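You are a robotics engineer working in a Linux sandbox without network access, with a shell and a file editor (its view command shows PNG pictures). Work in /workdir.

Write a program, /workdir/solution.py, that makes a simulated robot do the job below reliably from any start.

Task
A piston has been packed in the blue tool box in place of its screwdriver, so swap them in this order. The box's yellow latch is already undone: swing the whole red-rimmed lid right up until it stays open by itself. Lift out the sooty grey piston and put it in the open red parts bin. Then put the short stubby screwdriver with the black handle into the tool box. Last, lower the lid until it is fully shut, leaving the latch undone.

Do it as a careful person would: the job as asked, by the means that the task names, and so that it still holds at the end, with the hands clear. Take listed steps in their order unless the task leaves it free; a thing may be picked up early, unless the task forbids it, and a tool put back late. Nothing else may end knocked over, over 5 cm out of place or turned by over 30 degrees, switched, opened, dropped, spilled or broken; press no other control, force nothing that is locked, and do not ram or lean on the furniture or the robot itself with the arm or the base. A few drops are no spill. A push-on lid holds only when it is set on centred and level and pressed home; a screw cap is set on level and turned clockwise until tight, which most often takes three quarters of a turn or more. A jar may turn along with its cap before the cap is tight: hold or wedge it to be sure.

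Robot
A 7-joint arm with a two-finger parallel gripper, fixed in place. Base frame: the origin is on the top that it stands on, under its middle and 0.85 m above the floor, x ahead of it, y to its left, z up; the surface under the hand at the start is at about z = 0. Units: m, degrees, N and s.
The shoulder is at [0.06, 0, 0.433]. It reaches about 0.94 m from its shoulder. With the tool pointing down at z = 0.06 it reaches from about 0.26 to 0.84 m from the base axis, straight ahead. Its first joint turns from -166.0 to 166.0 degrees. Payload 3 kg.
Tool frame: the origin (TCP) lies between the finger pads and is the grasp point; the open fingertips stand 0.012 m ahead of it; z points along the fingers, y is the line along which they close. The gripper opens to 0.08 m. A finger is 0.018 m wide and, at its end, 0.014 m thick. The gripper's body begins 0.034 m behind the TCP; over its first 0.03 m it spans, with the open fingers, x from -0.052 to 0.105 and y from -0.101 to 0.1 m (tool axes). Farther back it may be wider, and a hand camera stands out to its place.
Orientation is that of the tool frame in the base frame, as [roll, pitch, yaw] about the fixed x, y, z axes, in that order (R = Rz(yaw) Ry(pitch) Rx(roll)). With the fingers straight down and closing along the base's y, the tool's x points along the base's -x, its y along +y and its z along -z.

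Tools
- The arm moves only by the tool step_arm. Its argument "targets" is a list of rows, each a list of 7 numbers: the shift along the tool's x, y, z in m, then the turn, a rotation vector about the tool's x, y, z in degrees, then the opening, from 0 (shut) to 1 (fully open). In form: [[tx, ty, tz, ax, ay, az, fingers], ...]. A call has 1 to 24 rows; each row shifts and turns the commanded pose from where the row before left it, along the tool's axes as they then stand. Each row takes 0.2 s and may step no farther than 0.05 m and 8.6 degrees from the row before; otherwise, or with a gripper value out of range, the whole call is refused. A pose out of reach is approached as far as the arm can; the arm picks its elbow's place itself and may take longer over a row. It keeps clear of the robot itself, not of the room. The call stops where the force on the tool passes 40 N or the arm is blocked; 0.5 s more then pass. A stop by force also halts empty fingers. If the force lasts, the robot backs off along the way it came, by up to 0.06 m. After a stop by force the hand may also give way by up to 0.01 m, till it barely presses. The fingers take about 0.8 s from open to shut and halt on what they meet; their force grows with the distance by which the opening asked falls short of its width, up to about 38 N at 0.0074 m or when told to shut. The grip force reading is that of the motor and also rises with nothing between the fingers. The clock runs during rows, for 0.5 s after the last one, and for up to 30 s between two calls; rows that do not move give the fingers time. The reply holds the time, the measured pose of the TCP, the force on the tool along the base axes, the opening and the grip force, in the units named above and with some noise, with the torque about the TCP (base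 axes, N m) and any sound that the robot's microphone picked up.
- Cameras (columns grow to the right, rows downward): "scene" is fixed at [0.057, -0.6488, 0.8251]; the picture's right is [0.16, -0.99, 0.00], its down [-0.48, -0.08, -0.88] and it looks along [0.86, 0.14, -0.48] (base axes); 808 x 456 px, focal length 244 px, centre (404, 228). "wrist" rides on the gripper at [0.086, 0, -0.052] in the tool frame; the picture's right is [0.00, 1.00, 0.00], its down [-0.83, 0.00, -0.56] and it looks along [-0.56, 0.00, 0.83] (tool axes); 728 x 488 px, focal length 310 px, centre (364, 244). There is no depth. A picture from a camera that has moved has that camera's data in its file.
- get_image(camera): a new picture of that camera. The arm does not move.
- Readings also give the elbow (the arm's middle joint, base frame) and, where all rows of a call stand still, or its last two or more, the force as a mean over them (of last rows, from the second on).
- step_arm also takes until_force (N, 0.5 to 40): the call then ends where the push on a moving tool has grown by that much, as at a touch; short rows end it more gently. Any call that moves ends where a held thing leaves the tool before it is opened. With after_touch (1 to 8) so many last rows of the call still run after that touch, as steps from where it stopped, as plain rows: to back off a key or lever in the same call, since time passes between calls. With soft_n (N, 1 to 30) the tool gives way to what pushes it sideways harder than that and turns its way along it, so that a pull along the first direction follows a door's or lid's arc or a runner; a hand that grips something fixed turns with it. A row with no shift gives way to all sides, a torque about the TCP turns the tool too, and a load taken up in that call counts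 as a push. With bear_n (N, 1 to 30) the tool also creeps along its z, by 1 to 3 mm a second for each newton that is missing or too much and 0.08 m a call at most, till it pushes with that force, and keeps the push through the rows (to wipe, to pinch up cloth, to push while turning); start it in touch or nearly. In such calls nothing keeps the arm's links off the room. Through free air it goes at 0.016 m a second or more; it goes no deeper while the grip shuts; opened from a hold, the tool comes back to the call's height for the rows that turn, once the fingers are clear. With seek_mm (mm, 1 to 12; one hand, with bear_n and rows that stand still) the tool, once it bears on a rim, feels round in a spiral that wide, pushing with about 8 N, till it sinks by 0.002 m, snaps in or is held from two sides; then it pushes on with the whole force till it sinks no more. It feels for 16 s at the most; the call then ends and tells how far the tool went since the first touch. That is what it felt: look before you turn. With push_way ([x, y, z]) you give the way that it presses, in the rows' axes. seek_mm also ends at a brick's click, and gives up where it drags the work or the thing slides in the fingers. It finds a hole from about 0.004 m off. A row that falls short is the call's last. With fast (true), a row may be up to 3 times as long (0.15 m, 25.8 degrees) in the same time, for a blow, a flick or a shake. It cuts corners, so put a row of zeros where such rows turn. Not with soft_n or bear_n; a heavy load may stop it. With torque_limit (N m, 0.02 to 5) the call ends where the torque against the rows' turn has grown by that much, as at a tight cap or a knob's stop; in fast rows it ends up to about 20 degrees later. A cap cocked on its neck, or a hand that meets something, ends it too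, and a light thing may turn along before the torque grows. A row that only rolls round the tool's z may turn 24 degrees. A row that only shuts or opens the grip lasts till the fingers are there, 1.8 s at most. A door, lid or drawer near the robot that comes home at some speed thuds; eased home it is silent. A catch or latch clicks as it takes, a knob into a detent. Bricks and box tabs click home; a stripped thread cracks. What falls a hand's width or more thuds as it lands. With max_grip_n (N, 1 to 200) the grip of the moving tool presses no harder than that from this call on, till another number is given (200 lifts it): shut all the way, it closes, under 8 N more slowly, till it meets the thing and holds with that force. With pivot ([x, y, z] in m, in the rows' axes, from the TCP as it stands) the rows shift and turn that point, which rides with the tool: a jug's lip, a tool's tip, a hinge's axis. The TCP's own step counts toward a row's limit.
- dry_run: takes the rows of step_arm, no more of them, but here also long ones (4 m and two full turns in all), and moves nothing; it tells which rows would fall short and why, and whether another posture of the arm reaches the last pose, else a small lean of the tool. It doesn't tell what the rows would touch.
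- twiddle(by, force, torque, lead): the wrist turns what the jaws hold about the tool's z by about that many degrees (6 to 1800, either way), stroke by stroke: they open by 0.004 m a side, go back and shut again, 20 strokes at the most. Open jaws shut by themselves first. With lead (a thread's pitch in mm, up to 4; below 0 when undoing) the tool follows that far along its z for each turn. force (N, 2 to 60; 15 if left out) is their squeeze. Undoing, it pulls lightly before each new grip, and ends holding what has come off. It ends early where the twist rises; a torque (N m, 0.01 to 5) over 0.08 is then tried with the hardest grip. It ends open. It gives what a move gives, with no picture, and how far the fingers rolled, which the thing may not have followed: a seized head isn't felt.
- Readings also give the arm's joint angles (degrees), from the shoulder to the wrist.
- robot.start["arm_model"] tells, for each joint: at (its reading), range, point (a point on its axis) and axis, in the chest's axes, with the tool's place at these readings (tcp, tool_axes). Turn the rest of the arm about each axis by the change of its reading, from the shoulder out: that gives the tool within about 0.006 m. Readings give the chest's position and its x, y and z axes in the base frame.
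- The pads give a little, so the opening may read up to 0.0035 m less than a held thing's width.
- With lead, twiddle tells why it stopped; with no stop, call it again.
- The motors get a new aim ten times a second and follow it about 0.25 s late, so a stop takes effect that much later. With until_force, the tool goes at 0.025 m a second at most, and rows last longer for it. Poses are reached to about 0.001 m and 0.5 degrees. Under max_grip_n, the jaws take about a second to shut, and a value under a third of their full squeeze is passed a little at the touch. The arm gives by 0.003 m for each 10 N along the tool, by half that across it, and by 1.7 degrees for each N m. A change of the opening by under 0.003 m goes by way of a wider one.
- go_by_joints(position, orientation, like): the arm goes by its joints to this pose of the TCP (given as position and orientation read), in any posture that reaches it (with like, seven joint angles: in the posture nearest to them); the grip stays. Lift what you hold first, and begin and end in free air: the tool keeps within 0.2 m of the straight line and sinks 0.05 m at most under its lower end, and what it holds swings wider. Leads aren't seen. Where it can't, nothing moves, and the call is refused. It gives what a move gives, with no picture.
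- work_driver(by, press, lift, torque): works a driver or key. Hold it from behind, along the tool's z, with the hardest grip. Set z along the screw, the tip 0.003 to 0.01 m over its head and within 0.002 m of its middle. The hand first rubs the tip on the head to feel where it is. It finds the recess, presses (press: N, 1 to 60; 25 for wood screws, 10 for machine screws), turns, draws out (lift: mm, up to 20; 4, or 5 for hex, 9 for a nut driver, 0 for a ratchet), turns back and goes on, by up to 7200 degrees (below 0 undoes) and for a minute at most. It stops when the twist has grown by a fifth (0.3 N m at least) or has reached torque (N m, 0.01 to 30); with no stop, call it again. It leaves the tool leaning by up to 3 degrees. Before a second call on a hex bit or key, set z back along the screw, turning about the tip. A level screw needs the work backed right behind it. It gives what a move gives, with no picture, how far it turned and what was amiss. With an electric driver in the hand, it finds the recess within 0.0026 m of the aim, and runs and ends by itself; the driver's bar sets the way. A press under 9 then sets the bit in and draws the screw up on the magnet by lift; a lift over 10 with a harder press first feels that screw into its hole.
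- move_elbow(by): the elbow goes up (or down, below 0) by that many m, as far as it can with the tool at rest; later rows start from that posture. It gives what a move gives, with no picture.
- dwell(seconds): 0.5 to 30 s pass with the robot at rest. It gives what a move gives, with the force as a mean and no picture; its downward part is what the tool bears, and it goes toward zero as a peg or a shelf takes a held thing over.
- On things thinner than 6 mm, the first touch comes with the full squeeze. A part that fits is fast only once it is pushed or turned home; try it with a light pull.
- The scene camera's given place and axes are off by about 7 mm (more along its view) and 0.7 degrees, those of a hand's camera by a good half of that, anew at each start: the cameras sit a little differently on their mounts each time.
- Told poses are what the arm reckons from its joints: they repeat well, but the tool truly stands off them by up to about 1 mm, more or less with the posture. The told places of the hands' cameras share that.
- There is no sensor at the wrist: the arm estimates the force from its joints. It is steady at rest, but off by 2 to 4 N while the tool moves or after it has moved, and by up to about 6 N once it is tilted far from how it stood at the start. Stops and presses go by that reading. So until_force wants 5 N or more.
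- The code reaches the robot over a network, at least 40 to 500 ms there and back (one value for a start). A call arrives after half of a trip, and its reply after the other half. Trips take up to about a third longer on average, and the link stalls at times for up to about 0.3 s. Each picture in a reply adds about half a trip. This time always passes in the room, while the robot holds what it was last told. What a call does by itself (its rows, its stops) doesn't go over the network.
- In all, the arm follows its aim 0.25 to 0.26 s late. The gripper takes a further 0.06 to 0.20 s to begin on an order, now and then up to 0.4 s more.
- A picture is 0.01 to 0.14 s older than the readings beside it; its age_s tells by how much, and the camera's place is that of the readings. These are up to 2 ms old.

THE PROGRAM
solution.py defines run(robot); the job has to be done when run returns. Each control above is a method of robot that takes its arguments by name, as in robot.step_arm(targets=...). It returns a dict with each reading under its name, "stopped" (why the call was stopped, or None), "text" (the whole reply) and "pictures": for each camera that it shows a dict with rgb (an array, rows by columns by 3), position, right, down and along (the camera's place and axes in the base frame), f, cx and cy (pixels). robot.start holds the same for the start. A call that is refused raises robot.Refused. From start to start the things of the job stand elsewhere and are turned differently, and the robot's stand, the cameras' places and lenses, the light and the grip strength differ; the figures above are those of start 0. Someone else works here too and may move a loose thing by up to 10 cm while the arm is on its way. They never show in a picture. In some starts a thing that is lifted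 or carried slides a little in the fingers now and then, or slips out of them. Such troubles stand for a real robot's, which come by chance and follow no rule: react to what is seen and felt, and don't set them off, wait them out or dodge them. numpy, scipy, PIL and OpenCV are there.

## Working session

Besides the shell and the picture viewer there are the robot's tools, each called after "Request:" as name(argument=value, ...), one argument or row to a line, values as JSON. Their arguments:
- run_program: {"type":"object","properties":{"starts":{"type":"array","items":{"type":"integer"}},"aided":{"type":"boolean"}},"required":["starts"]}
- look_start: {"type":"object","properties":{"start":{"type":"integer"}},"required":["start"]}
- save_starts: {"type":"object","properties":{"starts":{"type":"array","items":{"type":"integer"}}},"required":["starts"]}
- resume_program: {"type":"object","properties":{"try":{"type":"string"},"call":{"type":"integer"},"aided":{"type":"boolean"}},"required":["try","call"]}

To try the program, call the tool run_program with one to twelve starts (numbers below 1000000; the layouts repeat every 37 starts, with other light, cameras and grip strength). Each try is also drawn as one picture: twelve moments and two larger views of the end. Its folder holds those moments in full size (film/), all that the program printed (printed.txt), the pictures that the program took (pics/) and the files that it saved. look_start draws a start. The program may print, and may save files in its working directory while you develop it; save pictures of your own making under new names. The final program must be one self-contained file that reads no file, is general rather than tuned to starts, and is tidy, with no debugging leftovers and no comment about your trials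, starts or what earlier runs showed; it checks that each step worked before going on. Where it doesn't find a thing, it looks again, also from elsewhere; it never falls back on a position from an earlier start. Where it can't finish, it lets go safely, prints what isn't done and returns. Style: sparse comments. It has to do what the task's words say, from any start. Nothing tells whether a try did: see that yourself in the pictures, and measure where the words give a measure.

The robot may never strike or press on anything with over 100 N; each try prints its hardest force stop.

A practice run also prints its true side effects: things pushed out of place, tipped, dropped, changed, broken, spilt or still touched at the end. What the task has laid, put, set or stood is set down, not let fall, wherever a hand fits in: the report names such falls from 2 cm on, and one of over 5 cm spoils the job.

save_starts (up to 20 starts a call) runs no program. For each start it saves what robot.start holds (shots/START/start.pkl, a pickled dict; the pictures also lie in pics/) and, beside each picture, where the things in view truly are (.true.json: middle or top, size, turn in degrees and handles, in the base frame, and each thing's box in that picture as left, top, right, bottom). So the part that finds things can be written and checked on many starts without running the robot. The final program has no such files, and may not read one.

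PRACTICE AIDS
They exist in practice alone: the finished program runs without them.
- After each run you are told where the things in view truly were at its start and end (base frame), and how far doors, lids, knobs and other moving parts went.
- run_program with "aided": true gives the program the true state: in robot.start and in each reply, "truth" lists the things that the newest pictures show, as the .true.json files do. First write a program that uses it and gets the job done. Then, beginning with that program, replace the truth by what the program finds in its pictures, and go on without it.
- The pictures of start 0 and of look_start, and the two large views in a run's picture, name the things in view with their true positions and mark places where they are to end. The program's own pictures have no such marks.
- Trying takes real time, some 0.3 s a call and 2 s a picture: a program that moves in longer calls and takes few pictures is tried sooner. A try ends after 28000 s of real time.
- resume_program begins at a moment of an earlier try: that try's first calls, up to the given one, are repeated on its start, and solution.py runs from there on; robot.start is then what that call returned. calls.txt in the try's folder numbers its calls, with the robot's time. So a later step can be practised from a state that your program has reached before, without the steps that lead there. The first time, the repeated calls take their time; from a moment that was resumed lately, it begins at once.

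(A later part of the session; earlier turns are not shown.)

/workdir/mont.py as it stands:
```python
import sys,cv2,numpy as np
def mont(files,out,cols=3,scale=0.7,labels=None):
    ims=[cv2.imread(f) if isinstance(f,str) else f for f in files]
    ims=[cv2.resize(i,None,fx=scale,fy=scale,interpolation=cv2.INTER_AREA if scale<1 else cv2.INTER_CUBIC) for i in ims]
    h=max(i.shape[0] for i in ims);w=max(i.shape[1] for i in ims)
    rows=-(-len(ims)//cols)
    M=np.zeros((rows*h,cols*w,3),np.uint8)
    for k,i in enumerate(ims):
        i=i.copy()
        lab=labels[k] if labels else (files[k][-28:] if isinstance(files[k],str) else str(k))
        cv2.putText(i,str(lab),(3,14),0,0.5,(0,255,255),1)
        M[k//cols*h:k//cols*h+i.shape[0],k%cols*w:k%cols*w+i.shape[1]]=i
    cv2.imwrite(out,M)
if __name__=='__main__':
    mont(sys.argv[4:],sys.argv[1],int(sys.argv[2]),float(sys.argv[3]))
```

```bash
cd /workdir && wc -l src/*.py && cat src/f_job.py
```

```text
   64 src/a2_shapes.py
  143 src/a_geom.py
   83 src/b_arm.py
  117 src/c_view.py
  277 src/d_find.py
  335 src/e_plan.py
  471 src/f_job.py
 1490 total
# ---------------------------------------------------------------- the job

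LATCH_GRIP = pose((-0.021, -0.1, 0.101), hand_axes(90, 48 * X))
BOX_LOOKOUT = pose((0, -0.02, 0.3), hand_axes(90, -16 * X))
TOUR = [(0.32, 0, 0), (0.28, 0.2, 0), (0.1, 0.22, 0), (-0.12, 0.18, 0), (-0.18, -0.05, 0), (0.1, -0.1, 0)]
TOUCH = 8
PISTON_GRIP = 0.009


class Job:
    def __init__(self, robot):
        self.robot, self.arm = robot, Arm(robot)
        self.mount = np.eye(4)
        self.box = self.bin = self.bench = self.clutter = None
        self.lid = 0.0
        self.places, self.last_seen = {}, {}
        self.held = self.hold = self.held_width = None

    # -- what is known

    def room(self, lid=None, without=None):
        parts_bin = pose(9 * X) if self.bin is None else self.bin
        places = {thing: T for thing, T in self.places.items() if thing is not without}
        return Room(self.box, self.lid if lid is None else lid, parts_bin, self.clutter, places)

    def load(self):
        return apply(self.hold, self.held.points) if self.held else None

    def lid_hull(self):
        return apply(lid_frame(self.box, self.lid), corners(*LID_SLAB))

    def home(self, thing):
        return (self.bin, BIN_HOLLOW) if thing is PISTON else (self.box, BOX_HOLLOW)

    # -- moving

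    def go(self, poses, **options):
        """Follows the poses and checks the hold; False if the arm stopped early."""
        done = self.arm.follow(poses, **options)
        if self.held and not done:
            self.arm.read(self.robot.dwell(seconds=1.0))
        if self.held and self.arm.width < 0.5 * self.held_width:
            self.last_seen[self.held], self.held = at(self.arm.pose) * [1, 1, 0], None
            raise Setback("a thing slipped out of the fingers")
        return done

    def must_go(self, poses, **options):
        if not self.go(poses, **options):
            raise Setback("the arm was stopped")

    def needs_swivel(self, T):
        return self.clutter and self.room().cost(T[None], 0, self.arm.width)[1, 0] > 0

    def travel(self, goal, swivel=0.0):
        way = self.arm.sweep(goal)
        if self.clutter:
            way = plan_way(self.room(), way, (self.arm.swivel(), swivel), self.arm.width, self.load())
        # The elbow is swung low down, because rising or sinking past the shoulder's height may reverse it.
        for stop in (shifted(way[0], min(0, max(0.18, self.arm.aim[2, 3]) - way[0, 2, 3]) * Z), way[0]):
            if norm(at(stop) - at(self.arm.aim)) > 0.001:
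                self.must_go([stop], step=0.02)
            if len(way) > 3 and not self.needs_swivel(stop):
                self.arm.set_elbow(0.0)
        self.must_go(way[1:])
        if self.needs_swivel(goal):
            self.arm.set_elbow(swivel)
        if norm(at(way[-1]) - at(goal)) > 0.001:
            self.must_go([goal], step=0.02)
        self.arm.set_elbow(swivel)

    def lower(self, goal):
        """Goes down to the goal by feel; returns by how much it stopped short."""
        if self.go([hover(goal, 0)], step=0.01, until_force=TOUCH):
            self.go([goal], step=0.002, until_force=TOUCH)
        LOG('lowered', *(at(self.arm.pose) - at(goal)), *self.arm.force)
        return norm(at(self.arm.pose) - at(goal))

    def come_away(self, rise=0.025):
        self.must_go([hover(self.arm.aim, 0), hover(self.arm.aim, rise)], step=0.007)

    # -- looking

    def look(self):
        reply = self.robot.get_image(camera="wrist")
        view = View(reply["pictures"]["wrist"], self.arm.pose, self.arm.width, self.mount, self.load())
        SAVE(self, view, reply)
        if self.clutter:
            self.clutter.carve(view, self.bench.bare(view))
        return view

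    def look_from(self, T):
        if not self.held:
            self.arm.fingers = 1.0
        self.travel(T)
        return self.look()

    def look_at(self, point):
        return self.look_from(plan_lookout(self.room(), self.arm.aim, point))

    def box_guesses(self):
        yield spot_shut_box(View(self.robot.start["pictures"]["scene"]))
        for bearing in (0, -45, 45):
            yield spot_shut_box(self.look_from(flat(0, 0, bearing) @ pose((0.42, 0, 0.36), hand_axes(0, 5 * Y))))

    def survey(self):
        for guess, match in self.box_guesses():
            LOG('guess', *at(guess), match)
            if match < 0.3 or not 0.3 < norm(at(guess)) < 0.7:
                continue
            ahead = flat(0, 0, heading(at(guess)))
            views = [self.look_from(ahead @ pose((norm(at(guess)), 0, 0.32), hand_axes(0, 22 * Y)))]
            box = find_shut_box(views)
            if box is None:
                continue
            views += [self.look_from(T) for T in (ahead @ pose((0.68, 0.08, LOOKOUT_HEIGHT), hand_axes(0, 12 * Y)),
                                                  ahead @ pose((0.75, -0.02, LOOKOUT_HEIGHT), hand_axes(90, -12 * X)),
                                                  box @ BOX_LOOKOUT)]
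            self.mount, support = find_mount(views, at(box))
            LOG('mount', support)
            for view in views:
                view.remount(self.mount)
            self.box = find_shut_box(views[-1:])
            if self.box is not None:
                break
        else:
            raise Failed("the tool box was not found")
        blockers = [self.lid_hull(), apply(self.box, BOX_HULL)]
        self.bench, self.clutter = Bench(views, self.box, blockers), Clutter(at(self.box))
        for view in views:
            self.clutter.carve(view, self.bench.bare(view))
        guess = find_bin(views, at(self.box), blockers)
        self.see_bin(apply(self.box, TOUR[1]) if guess is None else at(guess))
        hints = self.sightings(DRIVER, views, at(self.box), 0.58)
        self.last_seen = {PISTON: at(self.box), DRIVER: at(hints[0][0]) if hints else apply(self.box, TOUR[0])}

    def see_bin(self, near):
        blockers = [self.lid_hull(), apply(self.box, BOX_HULL)]
        for point in [near, *apply(self.box, TOUR)]:
            views = [self.look_at(point)]
            guess = find_bin(views, point, blockers)
            if guess is not None:
                aside = at(guess) + 0.1 * unit(at(self.box) - at(guess)) * (norm(at(guess) - point) < 0.06)
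                found = find_bin(views + [self.look_at(aside)], point, blockers)
                if found is not None:
                    self.bin = found
                    return
        raise Failed("the parts bin was not found")

    def see_box(self):
        """Finds the box afresh, and whether its lid is open or shut."""
        for aside in ((0, 0, 0), (0, 0, 0), (0.08, -0.03, 0), (-0.08, -0.03, 0), (0, -0.08, 0), (0, 0, 0)):
            views = [self.look_from(self.box @ shifted(BOX_LOOKOUT, aside))]
            shut = find_shut_box(views)
            found = find_open_box(views, at(self.box)) if shut is None else shut
            if found is not None:
                moved = norm(at(found) - at(self.box))
                self.box, self.lid = found, LID_OPEN * (shut is None)
                LOG('box', *at(found), heading(found[:3, 0]), self.lid)
                if moved < 0.02:
                    return
        raise Failed("the tool box was not seen with its lid right open or shut")

    def sightings(self, thing, views, near, half):
        """Where these views may show the thing, with scores, the best first."""
        taken = [at(T) for other, T in self.places.items() if other is not thing]

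        def allowed(points):
            free = (norm(points - SHOULDER) < 1.05) & (apply(inv(self.box), points)[..., 1] < 0.38)
            return free & np.all([norm(points - place) > 0.03 for place in taken], 0)

        def find(what):
            return find_grey(what, views, self.bench, near, half, self.room().floor, [self.lid_hull()], allowed)

        if thing is DRIVER:
            taken += [at(T) for T, score in find(PISTON) if score > 0.83]
        return [(T, score) for T, score in find(thing) if score > 0.55]

    def note(self, thing, T):
        self.places[thing], self.last_seen[thing] = T, at(T)

    def locate(self, thing):
        for aside in ((0, 0, 0), (0.04, -0.04, 0)):
            ruled_out = []
            for point in [self.last_seen[thing], at(self.box), at(self.bin), *apply(self.box, TOUR)]:
                for T, score in self.sightings(thing, [self.look_at(point + aside)], point, 0.3)[:3]:
                    if score < thing.sure_score or norm((at(T) - point)[:2]) > 0.05:
                        if any(norm(at(T) - place) < 0.03 for place in ruled_out):
                            continue
                        ruled_out.append(at(T))
                        T, score = (self.sightings(thing, [self.look_at(at(T) + aside)], at(T), 0.1) + [(T, 0)])[0]
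                    if score >= thing.sure_score:
                        return self.note(thing, T)
        raise Failed(f"the {thing.name} was not found")

    # -- the lid

    def set_lid(self, angle):
        for _ in range(4):
            self.see_box()
            if self.lid == angle:
                return
            try:
                self.swing_lid()
            except Setback:
                self.arm.grip(FULL_OPENING)
                self.go([self.arm.aim @ pose(-0.05 * Z)], step=0.015)
        raise Failed("the lid would not stay where it was put")

    def swing_lid(self):
        angles = np.linspace(LID_OPEN, 0.5, 48) if self.lid else np.linspace(0, LID_OPEN - 2, 25)
        arc = [lid_frame(self.box, angle) @ LATCH_GRIP for angle in angles]
        self.travel(arc[0] @ pose(-0.05 * Z))
        self.must_go(arc[:1], step=0.01, until_force=TOUCH)
        self.arm.grip(0, max_grip_n=12)
        if abs(self.arm.width - LATCH_WIDTH) > 0.006:
            raise Setback("the latch was missed")
        self.must_go(arc[1:])
        self.arm.grip(FULL_OPENING)
        self.must_go([arc[-1] @ pose(-0.05 * Z)], step=0.015)

    # -- picking up and setting down

    def choose_grip(self, thing, lid=None, high=False):
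        place, room = self.places[thing], self.room(lid)
        if thing is DRIVER:
            handle, shaft = (-0.01, 0, 0.02), (0.041, 0.046, 0.066)
            ways = [(handle, 0.06, 0), (handle, FULL_OPENING, 3), (shaft, 0.024, 4)]
        else:
            span = (0, 0.028 if high else PISTON_GRIP, 0.028) if stands(place) else (-0.012, 0, 0.012)
            ways = [(span, 0.064, 0), (span, FULL_OPENING, 1)]
        best = None
        for span, opening, extra in ways:
            if best is None or best.price > extra + 1:
                plan = plan_grip(room, thing, place, span, opening)
                if plan and (best is None or plan.price + extra < best.price):
                    best = plan._replace(price=plan.price + extra)
        return best

    def approach(self, thing, plan, tolerance=0.005):
        """Brings the open fingers to the thing, unless a last look shows that it lies otherwise than planned."""
        self.arm.fingers = 1.0
        self.travel(hover(plan.pose), plan.swivel)
        planned = self.places.pop(thing)
        place, score = (self.sightings(thing, [self.look()], at(planned), 0.1) + [(planned, 0)])[0]
        if score < thing.sure_score - 0.11 or norm(at(place) - at(planned)) > 0.015:
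            return False
        self.note(thing, place)
        spot = at(inv(planned) @ plan.pose) * X * (thing is DRIVER)
        shift, turned = apply(place, spot) - apply(planned, spot), np.degrees(norm(place[:3, 0] - planned[:3, 0]))
        LOG('pick', thing.name, *shift, turned, *at(place), heading(place[:3, 0]))
        if norm(shift) > 0.004 or stands(place) != stands(planned) or (thing is DRIVER and turned > 9):
            return False
        self.arm.grip(plan.opening, max_grip_n=200)
        if self.lower(shifted(plan.pose, shift)) > tolerance:
            raise Setback("the hand met something on its way down")
        return True

    def pick(self, thing, plan):
        if not self.approach(thing, plan):
            return
        place = self.places[thing]
        self.arm.grip(0)
        del self.places[thing]
        hold = settled(inv(self.arm.pose) @ place, thing)
        LOG('gripped', self.arm.width, *at(hold), *hold[:3, 0], *self.arm.force)
        if self.arm.width < (0.001 if on_shaft(norm(at(hold))) else 0.02):
            raise Setback("the fingers closed on nothing")
        self.held, self.hold, self.held_width = thing, hold, self.arm.width
        self.clutter.heights[norm(self.clutter.grid - apply(place, thing.middle)) < 0.05] = 0
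        self.come_away()

    def set_down(self, plan):
        """Lowers the held thing and lets go, provided that it would not fall far."""
        floor = self.room().floor(at(plan.pose))
        # A thing that has slid in the fingers touches down early, so a stop alone is no reason to go back.
        if self.lower(plan.pose) > 0.003 and fall(self.held, self.arm.pose @ self.hold, floor) > 0.036:
            raise Setback("the hand met something on its way down")
        gap = apply(self.arm.pose, self.load())[:, 2].min() - floor
        if gap > 0.005 and not self.arm.reply["stopped"]:
            self.go([shifted(self.arm.aim, -min(gap, 0.009) * Z)], step=0.001, until_force=TOUCH)
            LOG('FEEL', gap, self.arm.pose[2, 3] - plan.pose[2, 3])
        thing, self.held = self.held, None
        self.last_seen[thing] = at(self.arm.pose @ self.hold)
        self.arm.grip(plan.opening)
        self.come_away()

    def plan_home(self, thing, hold, width):
        T, hollow = self.home(thing)
        yaw, room = heading(T[:3, 0]), self.room(LID_OPEN if thing is DRIVER else None)
        if thing is PISTON:
            inside = apply(T, [(x, y, 0.05) for x in (-0.035, 0, 0.035) for y in (-0.06, -0.035, -0.01)])
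            over = apply(T, [(0, y, 0.095) for y in (-0.07, 0.07)])
            ways = [seeds(room, inside, [yaw]), seeds(room, inside, [yaw + 180]), seeds(room, over, yaw + np.arange(0, 360, 30))]
        else:
            ways = [seeds(room, apply(T, [(0, y, 0.025) for y in (-0.022, -0.01, 0.01)]), [yaw + 85, yaw + 95])]

        def wish(places):
            room_left = inset(T, hollow, apply(places, thing.points[::3])).min(1)
            return ramp(room_left, 0.015, 0) ** 2, excess(room_left, 0.004, 1) / 0.004

        return cheapest((plan_release(room, thing, hold, width + 0.016, starts, wish) for starts in ways), 1.0)

    def put_home(self, plan):
        """Puts the held thing into the bin or box, unless a last look shows that this has moved."""
        self.travel(hover(plan.pose), plan.swivel)
        view, into_bin, (planned, _) = self.look(), self.held is PISTON, self.home(self.held)
        mask = unblocked(view, [self.lid_hull()] * into_bin)
        found, score = fit_edges([view], [mask], bin_edges if into_bin else open_box_edges, planned, 0.004, 2)
        change = inv(planned) @ found
        LOG('put', score, *at(change), heading(change[:3, 0]))
        if score < 0.42:
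            return self.see_bin(at(self.bin)) if into_bin else self.see_box()
        self.set_down(plan._replace(pose=found @ inv(planned) @ plan.pose))

    def put_aside(self):
        """Lays the screwdriver on bare bench, where it can be gripped as the box needs it."""
        room, lid_open = self.room(), self.room(LID_OPEN)
        bare = cv2.distanceTransform((self.clutter.heights == 0).astype(np.uint8), cv2.DIST_L2, 5) * Clutter.CELL
        here = at(self.arm.pose) * [1, 1, 0]

        def wish(places):
            free = lookup(bare, self.clutter.pixels(apply(places, [-0.01 * X, 0.05 * X]))).min(1)
            grips = pose(at(places) * [1, 1, 0] + 0.018 * Z, hand_axes(heading(places[:, :3, 0])))
            price, fault = lid_open.cost(shifted(grips, 0.006 * Z), 0, FULL_OPENING, margin=0.02)
            price += norm(at(places) - here) / 0.1 + 3 * ramp(free, 0.08, 0.03) ** 2
            price += 3 * ramp(Posture(grips).ease, 3, 0)
            return price, fault + excess(free, 0.03, 1) / 0.01

        spots = self.clutter.grid[::3, ::3][bare[::3, ::3] > 0.03]
        spots = spots[np.argsort(norm(spots - here) + 3 * excess(norm(spots - SHOULDER), 0, 0.85))[:24]]
        starts = [flat(x, y, yaw, 0.017) @ inv(self.hold) for x, y, _ in spots for yaw in range(0, 360, 20)]
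        plan = starts and plan_release(room, DRIVER, self.hold, self.arm.width + 0.016, np.array(starts), wish)
        if not plan:
            raise Failed("there is no room to lay the screwdriver down")
        LOG("ASIDE")
        self.travel(hover(plan.pose, 0.025), plan.swivel)
        self.set_down(plan)

    def deliver(self, regrip):
        thing = self.held
        plan = self.plan_home(thing, self.hold, self.arm.width)
        fits = self.lid and plan and plan.price < 2 and norm(at(self.hold)) < 0.008
        if thing is DRIVER and (regrip or not fits):
            self.put_aside()
        elif plan:
            self.put_home(plan)
        else:
            raise Failed("the parts bin is out of reach")

    def rake(self, thing, last_resort):
        """Draws an ill-placed thing along with a fingertip behind it or, as a last resort, on top of it."""
        place, room = self.places[thing], self.room(without=thing)
        shift = easier_shift(room, thing, place)
        way = unit(shift)
        plan = plan_rake(self.room(), thing, place, way)
        if not plan or plan.price > 3:
            plan = last_resort and plan_rake(room, thing, place, way)
        if not plan:
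            return False
        LOG('RAKE', plan.price, *shift[:2])
        if self.approach(thing, plan, 0.02):
            del self.places[thing]
            if not self.arm.reply["stopped"]:
                self.go([shifted(self.arm.aim, -0.002 * Z)], step=0.001, until_force=TOUCH)
            stroke = shifted(self.arm.aim, np.outer(np.arange(0, norm(shift) + 0.012, 0.004), way))
            fault = room.cost(stroke, plan.swivel, FULL_OPENING)[1]
            self.go(stroke[np.maximum.accumulate(fault) < fault[0] + 0.5][-1:], step=0.004, until_force=2 * TOUCH)
            self.must_go([shifted(self.arm.aim, 0.04 * Z - 0.003 * way)], step=0.005)
        return True

    def fetch(self, thing):
        high = False
        if thing is PISTON:
            plan = self.plan_home(thing, pose(PISTON_GRIP * Z, turn(90 * Y)), thing.width)
            high = plan is None or plan.price > 3
        plan = self.choose_grip(thing, LID_OPEN, high)
        if (plan is None or plan.price > 10) and self.rake(thing, plan is None):
            return
        if plan and thing is DRIVER and not self.lid:
            return self.set_lid(LID_OPEN)
        if not plan and inset(self.box, BOX_HOLLOW, at(self.places[thing])) < 0:
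            plan = self.choose_grip(thing, 0, high)
            if plan and self.lid:
                self.set_lid(0)
        if not plan:
            raise Failed(f"the {thing.name} cannot be gripped where it lies")
        self.pick(thing, plan)

    def persist(self, thing, step):
        """Repeats the step, which returns True once nothing is left to do, through slips and stops."""
        upset = False
        for _ in range(30):
            try:
                if upset:
                    self.take_stock()
                if self.held:
                    self.deliver(regrip=upset)
                elif thing not in self.places:
                    self.locate(thing)
                elif step():
                    return
                upset = False
            except Setback as setback:
                LOG('SETBACK', str(setback))
                upset = True
                self.places.pop(thing, None)
                self.back_off()
        raise Failed(f"the {thing.name} could not be brought to its place")

    def back_off(self):
        if not self.held:
            self.arm.grip(self.arm.width + 0.004)
        self.arm.follow([hover(self.arm.aim, rise) for rise in (0, max(0, 0.15 - self.arm.aim[2, 3]))], step=0.015)

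    def take_stock(self):
        """Finds the box and the bin again after the arm may have pushed them."""
        if inset(self.bin, BIN_HOLLOW, at(self.arm.pose)) > -0.12:
            self.see_bin(at(self.bin))
        if self.held:
            self.see_box()
        else:
            self.set_lid(self.lid)

    # -- the steps

    def make_room(self):
        """Moves the screwdriver first if the open lid would keep the hand from it."""
        def step():
            plan = self.choose_grip(DRIVER, LID_OPEN)
            if plan and plan.price < 4:
                return True
            now = self.choose_grip(DRIVER)
            if not now or (plan and plan.price < now.price + 3):
                return True
            self.pick(DRIVER, now)

        self.persist(DRIVER, step)

    def open_box(self):
        self.survey()
        self.make_room()
        self.set_lid(LID_OPEN)

    def bring(self, thing):
        def step():
            if inset(*self.home(thing), apply(self.places[thing], thing.points)).min() > -0.004:
                return True
            self.fetch(thing)

        self.persist(thing, step)

    def let_go(self):
        if self.held:
            self.arm.move(shifted(self.arm.aim, -self.arm.aim[2, 3] * Z), step=0.005, until_force=TOUCH)
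        self.arm.grip(self.arm.width + 0.016)
        self.arm.move(shifted(self.arm.aim, max(0, LOOKOUT_HEIGHT - self.arm.aim[2, 3]) * Z), step=0.015)


def run(robot):
    job = Job(robot)
    steps = [("open the lid", job.open_box),
             ("put the piston into the parts bin", lambda: job.bring(PISTON)),
             ("put the screwdriver into the tool box", lambda: job.bring(DRIVER)),
             ("shut the lid", lambda: job.set_lid(0))]
    for number, (_, step) in enumerate(steps):
        try:
            step()
        except (Failed, Setback, robot.Refused) as trouble:
            job.let_go()
            print(f"Stopped because {trouble}. Not done: " + "; ".join(name for name, _ in steps[number:]) + ".")
            return
```

```bash
cd /workdir && cat runs/016_start13/log.txt | tail -80; ls runs/016_start13 runs/016_start13/film; cat runs/016_start13/printed.txt | tail; cat sh.py
```

```text
288 look 33 0.3564 0.2083 0.3101 44.0
288    truth sooty piston [0.71, 0.155, 0.024] 87.0 90
288   grey piston 0.3073 0.1453 0.0200 95.1 0.65 | 0.1985 0.1645 0.0200 91.5 0.51 | 0.3993 0.1517 0.0200 93.3 0.50 |
288   way 3.3 0.3100
292 elbow 0.0000 -0.4681
292 look 34 0.2444 0.2367 0.3098 44.4
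292    truth sooty piston [0.71, 0.155, 0.024] 87.0 90
292   grey piston 0.2000 0.1656 0.0200 92.1 0.57 | 0.2008 0.1717 0.0235 10.8 0.49 | 0.1171 0.0480 0.0200 91.8 0.46 |
292   way 3.4 0.3100
300 elbow 0.0000 0.0411
300 look 35 0.5900 -0.0593 0.3101 44.4
300    truth stubby screwdriver [0.802, 0.209, 0.016] 10.0 0
300   grey piston 0.3757 -0.1609 0.0235 14.4 0.34 |
300   way 3.1 0.3100
305 elbow 0.0000 0.9860
305 look 36 0.7221 0.2734 0.3102 89.3
305    truth sooty piston [0.71, 0.155, 0.024] 87.0 90
305    truth stubby screwdriver [0.802, 0.209, 0.016] 10.0 0
305   grey piston 0.9337 0.3183 0.0200 -177.3 0.42 | 0.9331 0.3139 0.0235 -27.3 0.40 | 0.3677 0.2602 0.0235 16.8 0.36 |
305   way 3.1 0.3100
310 look 37 0.4877 0.0202 0.3105 89.3
310    truth sooty piston [0.71, 0.155, 0.024] 87.0 90
310    truth stubby screwdriver [0.802, 0.209, 0.016] 10.0 0
310   grey piston 0.1811 0.1490 0.0200 -177.3 0.54 | 0.1604 0.1595 0.0200 109.5 0.48 | 0.1914 0.1542 0.0235 0.3000 0.38 |
310   way 3.1 0.3100
314 look 38 0.6970 0.2448 0.3107 89.2
314    truth sooty piston [0.71, 0.155, 0.024] 87.0 90
314    truth stubby screwdriver [0.802, 0.209, 0.016] 10.0 0
314   grey piston 0.3565 0.1479 0.0200 99.3 0.59 | 0.3477 0.1482 0.0235 7.2 0.54 | 0.3774 0.3115 0.0200 -124.8 0.43 |
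314   way 3.1 0.3100
319 look 39 0.3970 0.1692 0.3108 89.2
319    truth sooty piston [0.71, 0.155, 0.024] 87.0 90
319   grey piston 0.3466 0.2602 0.0200 -7.2 0.37 | 0.3418 0.2638 0.0235 33.3 0.32 | 0.3649 0.1689 0.0200 155.4 0.19 |
319   way 3.3 0.3100
326 elbow 0.0000 -0.4505
326 look 40 0.8079 0.0164 0.3104 89.2
326    truth stubby screwdriver [0.802, 0.209, 0.016] 10.0 0
326   grey piston 0.9241 0.3118 0.0235 16.8 0.44 | 0.8179 0.1927 0.0235 31.8 0.00 | 0.8179 0.1993 0.0200 -20.7 0.00 |
326   way 3.1 0.3100
330 look 41 0.7655 0.2161 0.3102 89.2
330    truth sooty piston [0.71, 0.155, 0.024] 87.0 90
330    truth stubby screwdriver [0.802, 0.209, 0.016] 10.0 0
330   grey piston 0.5480 0.0636 0.0275 -19.8 0.51 | 0.5518 0.0528 0.0240 95.7 0.49 | 0.9316 0.3248 0.0200 66.6 0.49 |
330   way 3.1 0.3100
333 look 42 0.5900 0.2396 0.3093 89.2
333    truth sooty piston [0.71, 0.155, 0.024] 87.0 90
333    truth stubby screwdriver [0.802, 0.209, 0.016] 10.0 0
333   grey piston 0.2886 0.1442 0.0200 93.0 0.68 | 0.3694 0.1505 0.0200 95.7 0.59 | 0.3013 0.1466 0.0235 -0.3000 0.56 |
333   way 3.1 0.3100
340 elbow 0.0000 -0.0202
340 look 43 0.3294 0.1658 0.3099 89.1
340    truth sooty piston [0.71, 0.155, 0.024] 87.0 90
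340   grey piston 0.3057 0.1493 0.0200 94.8 0.75 | 0.3052 0.1492 0.0235 24.3 0.70 | 0.1908 0.1692 0.0200 179.4 0.51 |
340   way 3.1 0.3100
342 look 44 0.3699 0.2022 0.3104 89.2
342    truth sooty piston [0.71, 0.155, 0.024] 87.0 90
342   grey piston 0.3029 0.1453 0.0200 97.8 0.63 | 0.5245 0.0155 0.0240 99.3 0.58 | 0.1972 0.1639 0.0200 93.6 0.53 |
342   way 3.4 0.3100
347 look 45 0.5653 0.0372 0.3100 89.3
347    truth sooty piston [0.71, 0.155, 0.024] 87.0 90
347    truth stubby screwdriver [0.802, 0.209, 0.016] 10.0 0
347   grey piston
347   way 3.1 0.3100
352 elbow 0.0000 0.0264
352 look 46 0.3563 -0.0464 0.3099 44.5
352   grey piston 0.3113 0.1680 0.0200 -176.1 0.71 | 0.3072 0.1740 0.0235 9.3 0.65 | 0.1661 0.1513 0.0200 -1.2 0.56 |
352   way 4.9 0.3100
356 look 47 0.3827 0.1810 0.3104 59.2
356    truth sooty piston [0.71, 0.155, 0.024] 87.0 90
356   grey piston 0.3091 0.1525 0.0200 5.1 0.52 | 0.3324 0.2742 0.0200 123.3 0.45 | 0.3345 0.2681 0.0235 33.3 0.43 |
356   way 3.1 0.3100
360 elbow 0.0000 -0.0501
360 look 48 0.2803 0.2033 0.3099 59.2
360    truth sooty piston [0.71, 0.155, 0.024] 87.0 90
360   grey piston 0.1993 0.1639 0.0200 91.5 0.53 | 0.0994 0.2137 0.0200 -6.6 0.45 | 0.2033 0.1683 0.0235 -33.3 0.41 |
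360   way 3.3 0.3100
368 elbow 0.0000 -0.1510
368 look 49 0.6177 -0.0893 0.3098 59.2
368    truth stubby screwdriver [0.802, 0.209, 0.016] 10.0 0
368   grey piston 0.3190 -0.1681 0.0200 -96.0 0.37 |
runs/016_start13:
calls.txt
film
film.png
log.txt
p1.pkl
p10.pkl
p11.pkl
p12.pkl
p13.pkl
p14.pkl
p15.pkl
p16.pkl
p17.pkl
p18.pkl
p19.pkl
p2.pkl
p20.pkl
p21.pkl
p22.pkl
p23.pkl
p24.pkl
p25.pkl
p26.pkl
p27.pkl
p28.pkl
p29.pkl
p3.pkl
p30.pkl
p31.pkl
p32.pkl
p33.pkl
p34.pkl
p35.pkl
p36.pkl
p37.pkl
p38.pkl
p39.pkl
p4.pkl
p40.pkl
p41.pkl
p42.pkl
p43.pkl
p44.pkl
p45.pkl
p46.pkl
p47.pkl
p48.pkl
p49.pkl
p5.pkl
p6.pkl
p7.pkl
p8.pkl
p9.pkl
pics
printed.txt
solution.py

runs/016_start13/film:
00_0s.png
01_21s.png
02_48s.png
03_71s.png
04_91s.png
05_121s.png
06_145s.png
07_195s.png
08_231s.png
09_277s.png
10_330s.png
11_370s.png
Stopped because the piston was not found. Not done: put the piston into the parts bin; put the screwdriver into the tool box; shut the lid.
import sys,pickle
from lib import *
from mont import mont
def getview(d,n):
    x=pickle.load(open(f'{d}/p{n}.pkl','rb'));v=View(x['pic'],x['T'],x['w'],x['mount'],x['held'])
    b=Bench.__new__(Bench);b.tone=x['tone'];return x,v,b
if __name__=='__main__':
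    import glob
    d=glob.glob('runs/'+sys.argv[1])[-1];ims=[];lab=[]
    for n in sys.argv[2:]:
        x,v,b=getview(d,n.rstrip('g'))
        im=x['pic']['rgb'][:,:,::-1].copy()
        if n[-1]=='g': im=np.dstack([b.greyness(v)*255]*2+[255-v.clear*255+v.clear*b.greyness(v)*255]).astype(np.uint8)
        ims.append(im);lab.append(n)
    mont(ims,'v/m1.png',min(3,len(ims)),.6,lab)
```

```bash
cd /workdir && grep -v "way \|elbow" runs/016_start13/log.txt | sed -n 30,110p; grep -n "STOP\|SETB" runs/016_start13/log.txt; cat dev_tail.py
```

```text
56 look 10 0.7718 0.2616 0.3099 120.0
56    truth stubby screwdriver [0.802, 0.209, 0.016] 10.0 0
56   grey piston 0.8066 0.2135 0.0200 12.0 0.67 | 0.8036 0.2122 0.0235 21.3 0.66 |
56   grey screwdriver 0.8035 0.2082 0.0165 9.4 0.78 | 0.8247 0.2154 0.0165 1.8 0.42 |
56   search 2.0 0.0000 0.0000 0.8035 0.2082 0.0166 -170.8 1.3 -1.1
65 look 11 0.4493 -0.0210 0.2998 89.7
65 shut 0.8169 0.7855
65 box 0.4495 -0.0015 0.0000 -0.1600 0.0000
94 look 12 0.4493 -0.0217 0.2999 89.8
94    truth sooty piston [0.448, -0.007, 0.028] -1.0 0
94 shut 0.3876 0.3157
94 open 1.1 0.9457
94 box 0.4476 -0.0010 0.0000 -0.6667 100.0
97 look 13 0.4498 0.0605 0.3101 90.1
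97    truth sooty piston [0.448, -0.007, 0.028] -1.0 0
97   grey piston 0.4478 -0.0091 0.0275 0.3000 0.97 | 0.4469 -0.0079 0.0240 117.0 0.70 | 0.5813 -0.1540 0.0200 1.5 0.50 |
97   search 1.1 0.0000 -15.8 0.6823 0.2792 0.0429 -171.3 5.6 -15.8
97   search 0.7225 0.0000 0.0000 0.6218 0.2394 0.0413 7.0 1.4 19.6
97   search 0.2150 0.0000 14.6 0.4478 -0.0091 0.0365 88.7 -1.0 0.2970
120 look 14 0.4479 -0.0086 0.1747 88.7
120    truth sooty piston [0.448, -0.007, 0.028] -1.0 0
120   grey piston 0.4470 -0.0085 0.0275 16.5 0.87 | 0.4493 -0.0103 0.0240 103.8 0.78 |
120 pick piston -0.0007 0.0006 0.0000 0.0000 0.4470 -0.0085 0.0275 16.5
131 lowered 0.0002 0.0003 0.0002 2.2 0.8000 2.9
133 gripped 0.0000 0.0001 0.0000 0.0092 0.0209 0.0000 -0.9998 2.1 0.5000 2.9
133 SETBACK the fingers closed on nothing
145 look 15 0.4465 -0.0208 0.3003 89.5
145    truth sooty piston [0.392, 0.031, 0.028] 4.0 0
145 shut 0.3733 0.3287
145 open 1.1 0.9476
145 box 0.4471 -0.0008 0.0000 -0.7733 100.0
148 look 16 0.4473 0.0534 0.3098 89.4
148    truth sooty piston [0.392, 0.031, 0.028] 4.0 0
148   grey piston 0.3905 0.0313 0.0275 -8.7 0.91 | 0.3864 0.0364 0.0240 109.8 0.69 | 0.3081 -0.1558 0.0200 -1.5 0.49 |
151 look 17 0.4072 0.0911 0.3102 74.3
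151    truth sooty piston [0.392, 0.031, 0.028] 4.0 0
151   grey piston 0.3915 0.0298 0.0275 -20.1 0.93 | 0.3911 0.0325 0.0240 93.0 0.71 |
151   search 1.1 0.0000 -15.8 0.6823 0.2792 0.0429 -171.3 5.6 -15.8
151   search 0.7225 0.0000 0.0000 0.6218 0.2394 0.0413 7.0 1.4 19.6
151   search 10.9 0.0000 22.3 0.3928 0.0250 0.0450 73.6 12.8 11.0
151   search 9.4 0.0000 22.1 0.4008 0.0231 0.0443 71.8 12.0 10.8
151   search 12.1 0.0000 25.2 0.4068 0.0265 0.0542 71.3 15.4 8.2
183 look 18 0.4044 0.0191 0.1814 71.7
183    truth sooty piston [0.392, 0.031, 0.028] 4.0 0
183   grey piston 0.3908 0.0303 0.0275 15.3 0.82 | 0.3945 0.0336 0.0240 108.9 0.66 |
183 pick piston -0.0007 0.0005 0.0000 0.0000 0.3908 0.0303 0.0275 15.3
193 lowered 0.0007 -0.0007 -0.0002 -0.2000 0.3000 1.6
195 gripped 0.0406 -0.0008 0.0000 0.0225 -0.1501 0.0000 -0.9887 2.2 1.9 9.0
197   search 0.2271 0.0000 0.0000 0.6816 0.2504 0.0527 -169.4 -2.5 -0.0071
216 STOP clock: 215.5
position: [0.6812, 0.2516, 0.2]
orientation: [177.3, 0.5, 10.5]
wrist_force: [2.2, -1.2, -1.1]
wrist_torque: [0.04, 0.12, 0.09]
grip_width: 0.0
grip_force: 25.4
joint angles: [11.4, 39.3, 12.5, 97.6, -14.6, 45.8, -158.9]
joints allow a turn about the tool's z of: [310.0, -70.0]
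chest position: [-0.0, -0.0001, 0.4331]
chest axes: [[1.0, 0.0, 0.0], [0.0, 1.0, 0.0], [0.0, 0.0, 1.0]]
heard: thud
stopped in row 18: the held thing left the tool; the commanded pose is now the measured one -0.0003 -0.0005 -0.0000
217 SETBACK a thing slipped out of the fingers
224 look 19 0.5961 0.2127 0.3099 -169.6
224    truth sooty piston [0.71, 0.155, 0.024] 87.0 90
224    truth stubby screwdriver [0.802, 0.209, 0.016] 10.0 0
224 bin 0.4496 0.7249 0.6518 0.9006 0.9006
226 look 20 0.5272 0.1548 0.3101 175.5
226    truth sooty piston [0.71, 0.155, 0.024] 87.0 90
226 bin 0.5232 0.6926 0.6922 0.8699 0.8692
231 look 21 0.4465 -0.0209 0.2996 89.1
231 shut 0.3929 0.3197
231 open 1.1 0.9439
231 box 0.4471 -0.0011 0.0000 -0.6667 100.0
236 look 22 0.6818 0.3135 0.3102 89.3
236    truth sooty piston [0.71, 0.155, 0.024] 87.0 90
236    truth stubby screwdriver [0.802, 0.209, 0.016] 10.0 0
236   grey piston 0.5037 0.0912 0.0200 123.9 0.49 | 0.4962 0.0934 0.0235 -33.3 0.46 | 0.9331 0.3180 0.0235 -25.8 0.40 |
242 look 23 0.4476 0.0608 0.3100 89.3
242    truth sooty piston [0.71, 0.155, 0.024] 87.0 90
242   grey piston 0.5182 -0.1546 0.0200 -0.3000 0.50 | 0.5812 -0.1543 0.0200 1.8 0.50 | 0.3072 -0.1548 0.0200 -1.2 0.48 |
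79:133 SETBACK the fingers closed on nothing
119:216 STOP clock: 215.5
133:217 SETBACK a thing slipped out of the fingers


import pickle as _pk
_N = [0, None]
def LOG(*a):
    with open('log.txt', 'a') as f:
        t = _N[1].arm.reply['clock'] if _N[1] else 0
        print('%.0f' % t, *[('%.4f' % x if abs(x) < 1 else '%.1f' % x) if isinstance(x, (float, np.floating)) else x for x in a], file=f)
def SAVE(job, view, reply):
    _N[0] += 1; _N[1] = job
    LOG('look', _N[0], *at(view.hand), yaw_and_lean(view.hand)[0])
    _pk.dump(dict(pic=reply['pictures']['wrist'], truth=reply.get('truth'), T=view.hand, w=view.width, mount=job.mount, held=view.held, box=job.box, bin=job.bin, lid=job.lid, tone=job.bench and job.bench.tone), open('p%d.pkl' % _N[0], 'wb'))
    for t in reply.get('truth') or []:
        if t['name'] in ('stubby screwdriver', 'piston') or 'piston' in t['name']:
            LOG('   truth', t['name'], t.get('handles', [t['centre']])[0], t['yaw'], t['tilt'])

DROP = None
```

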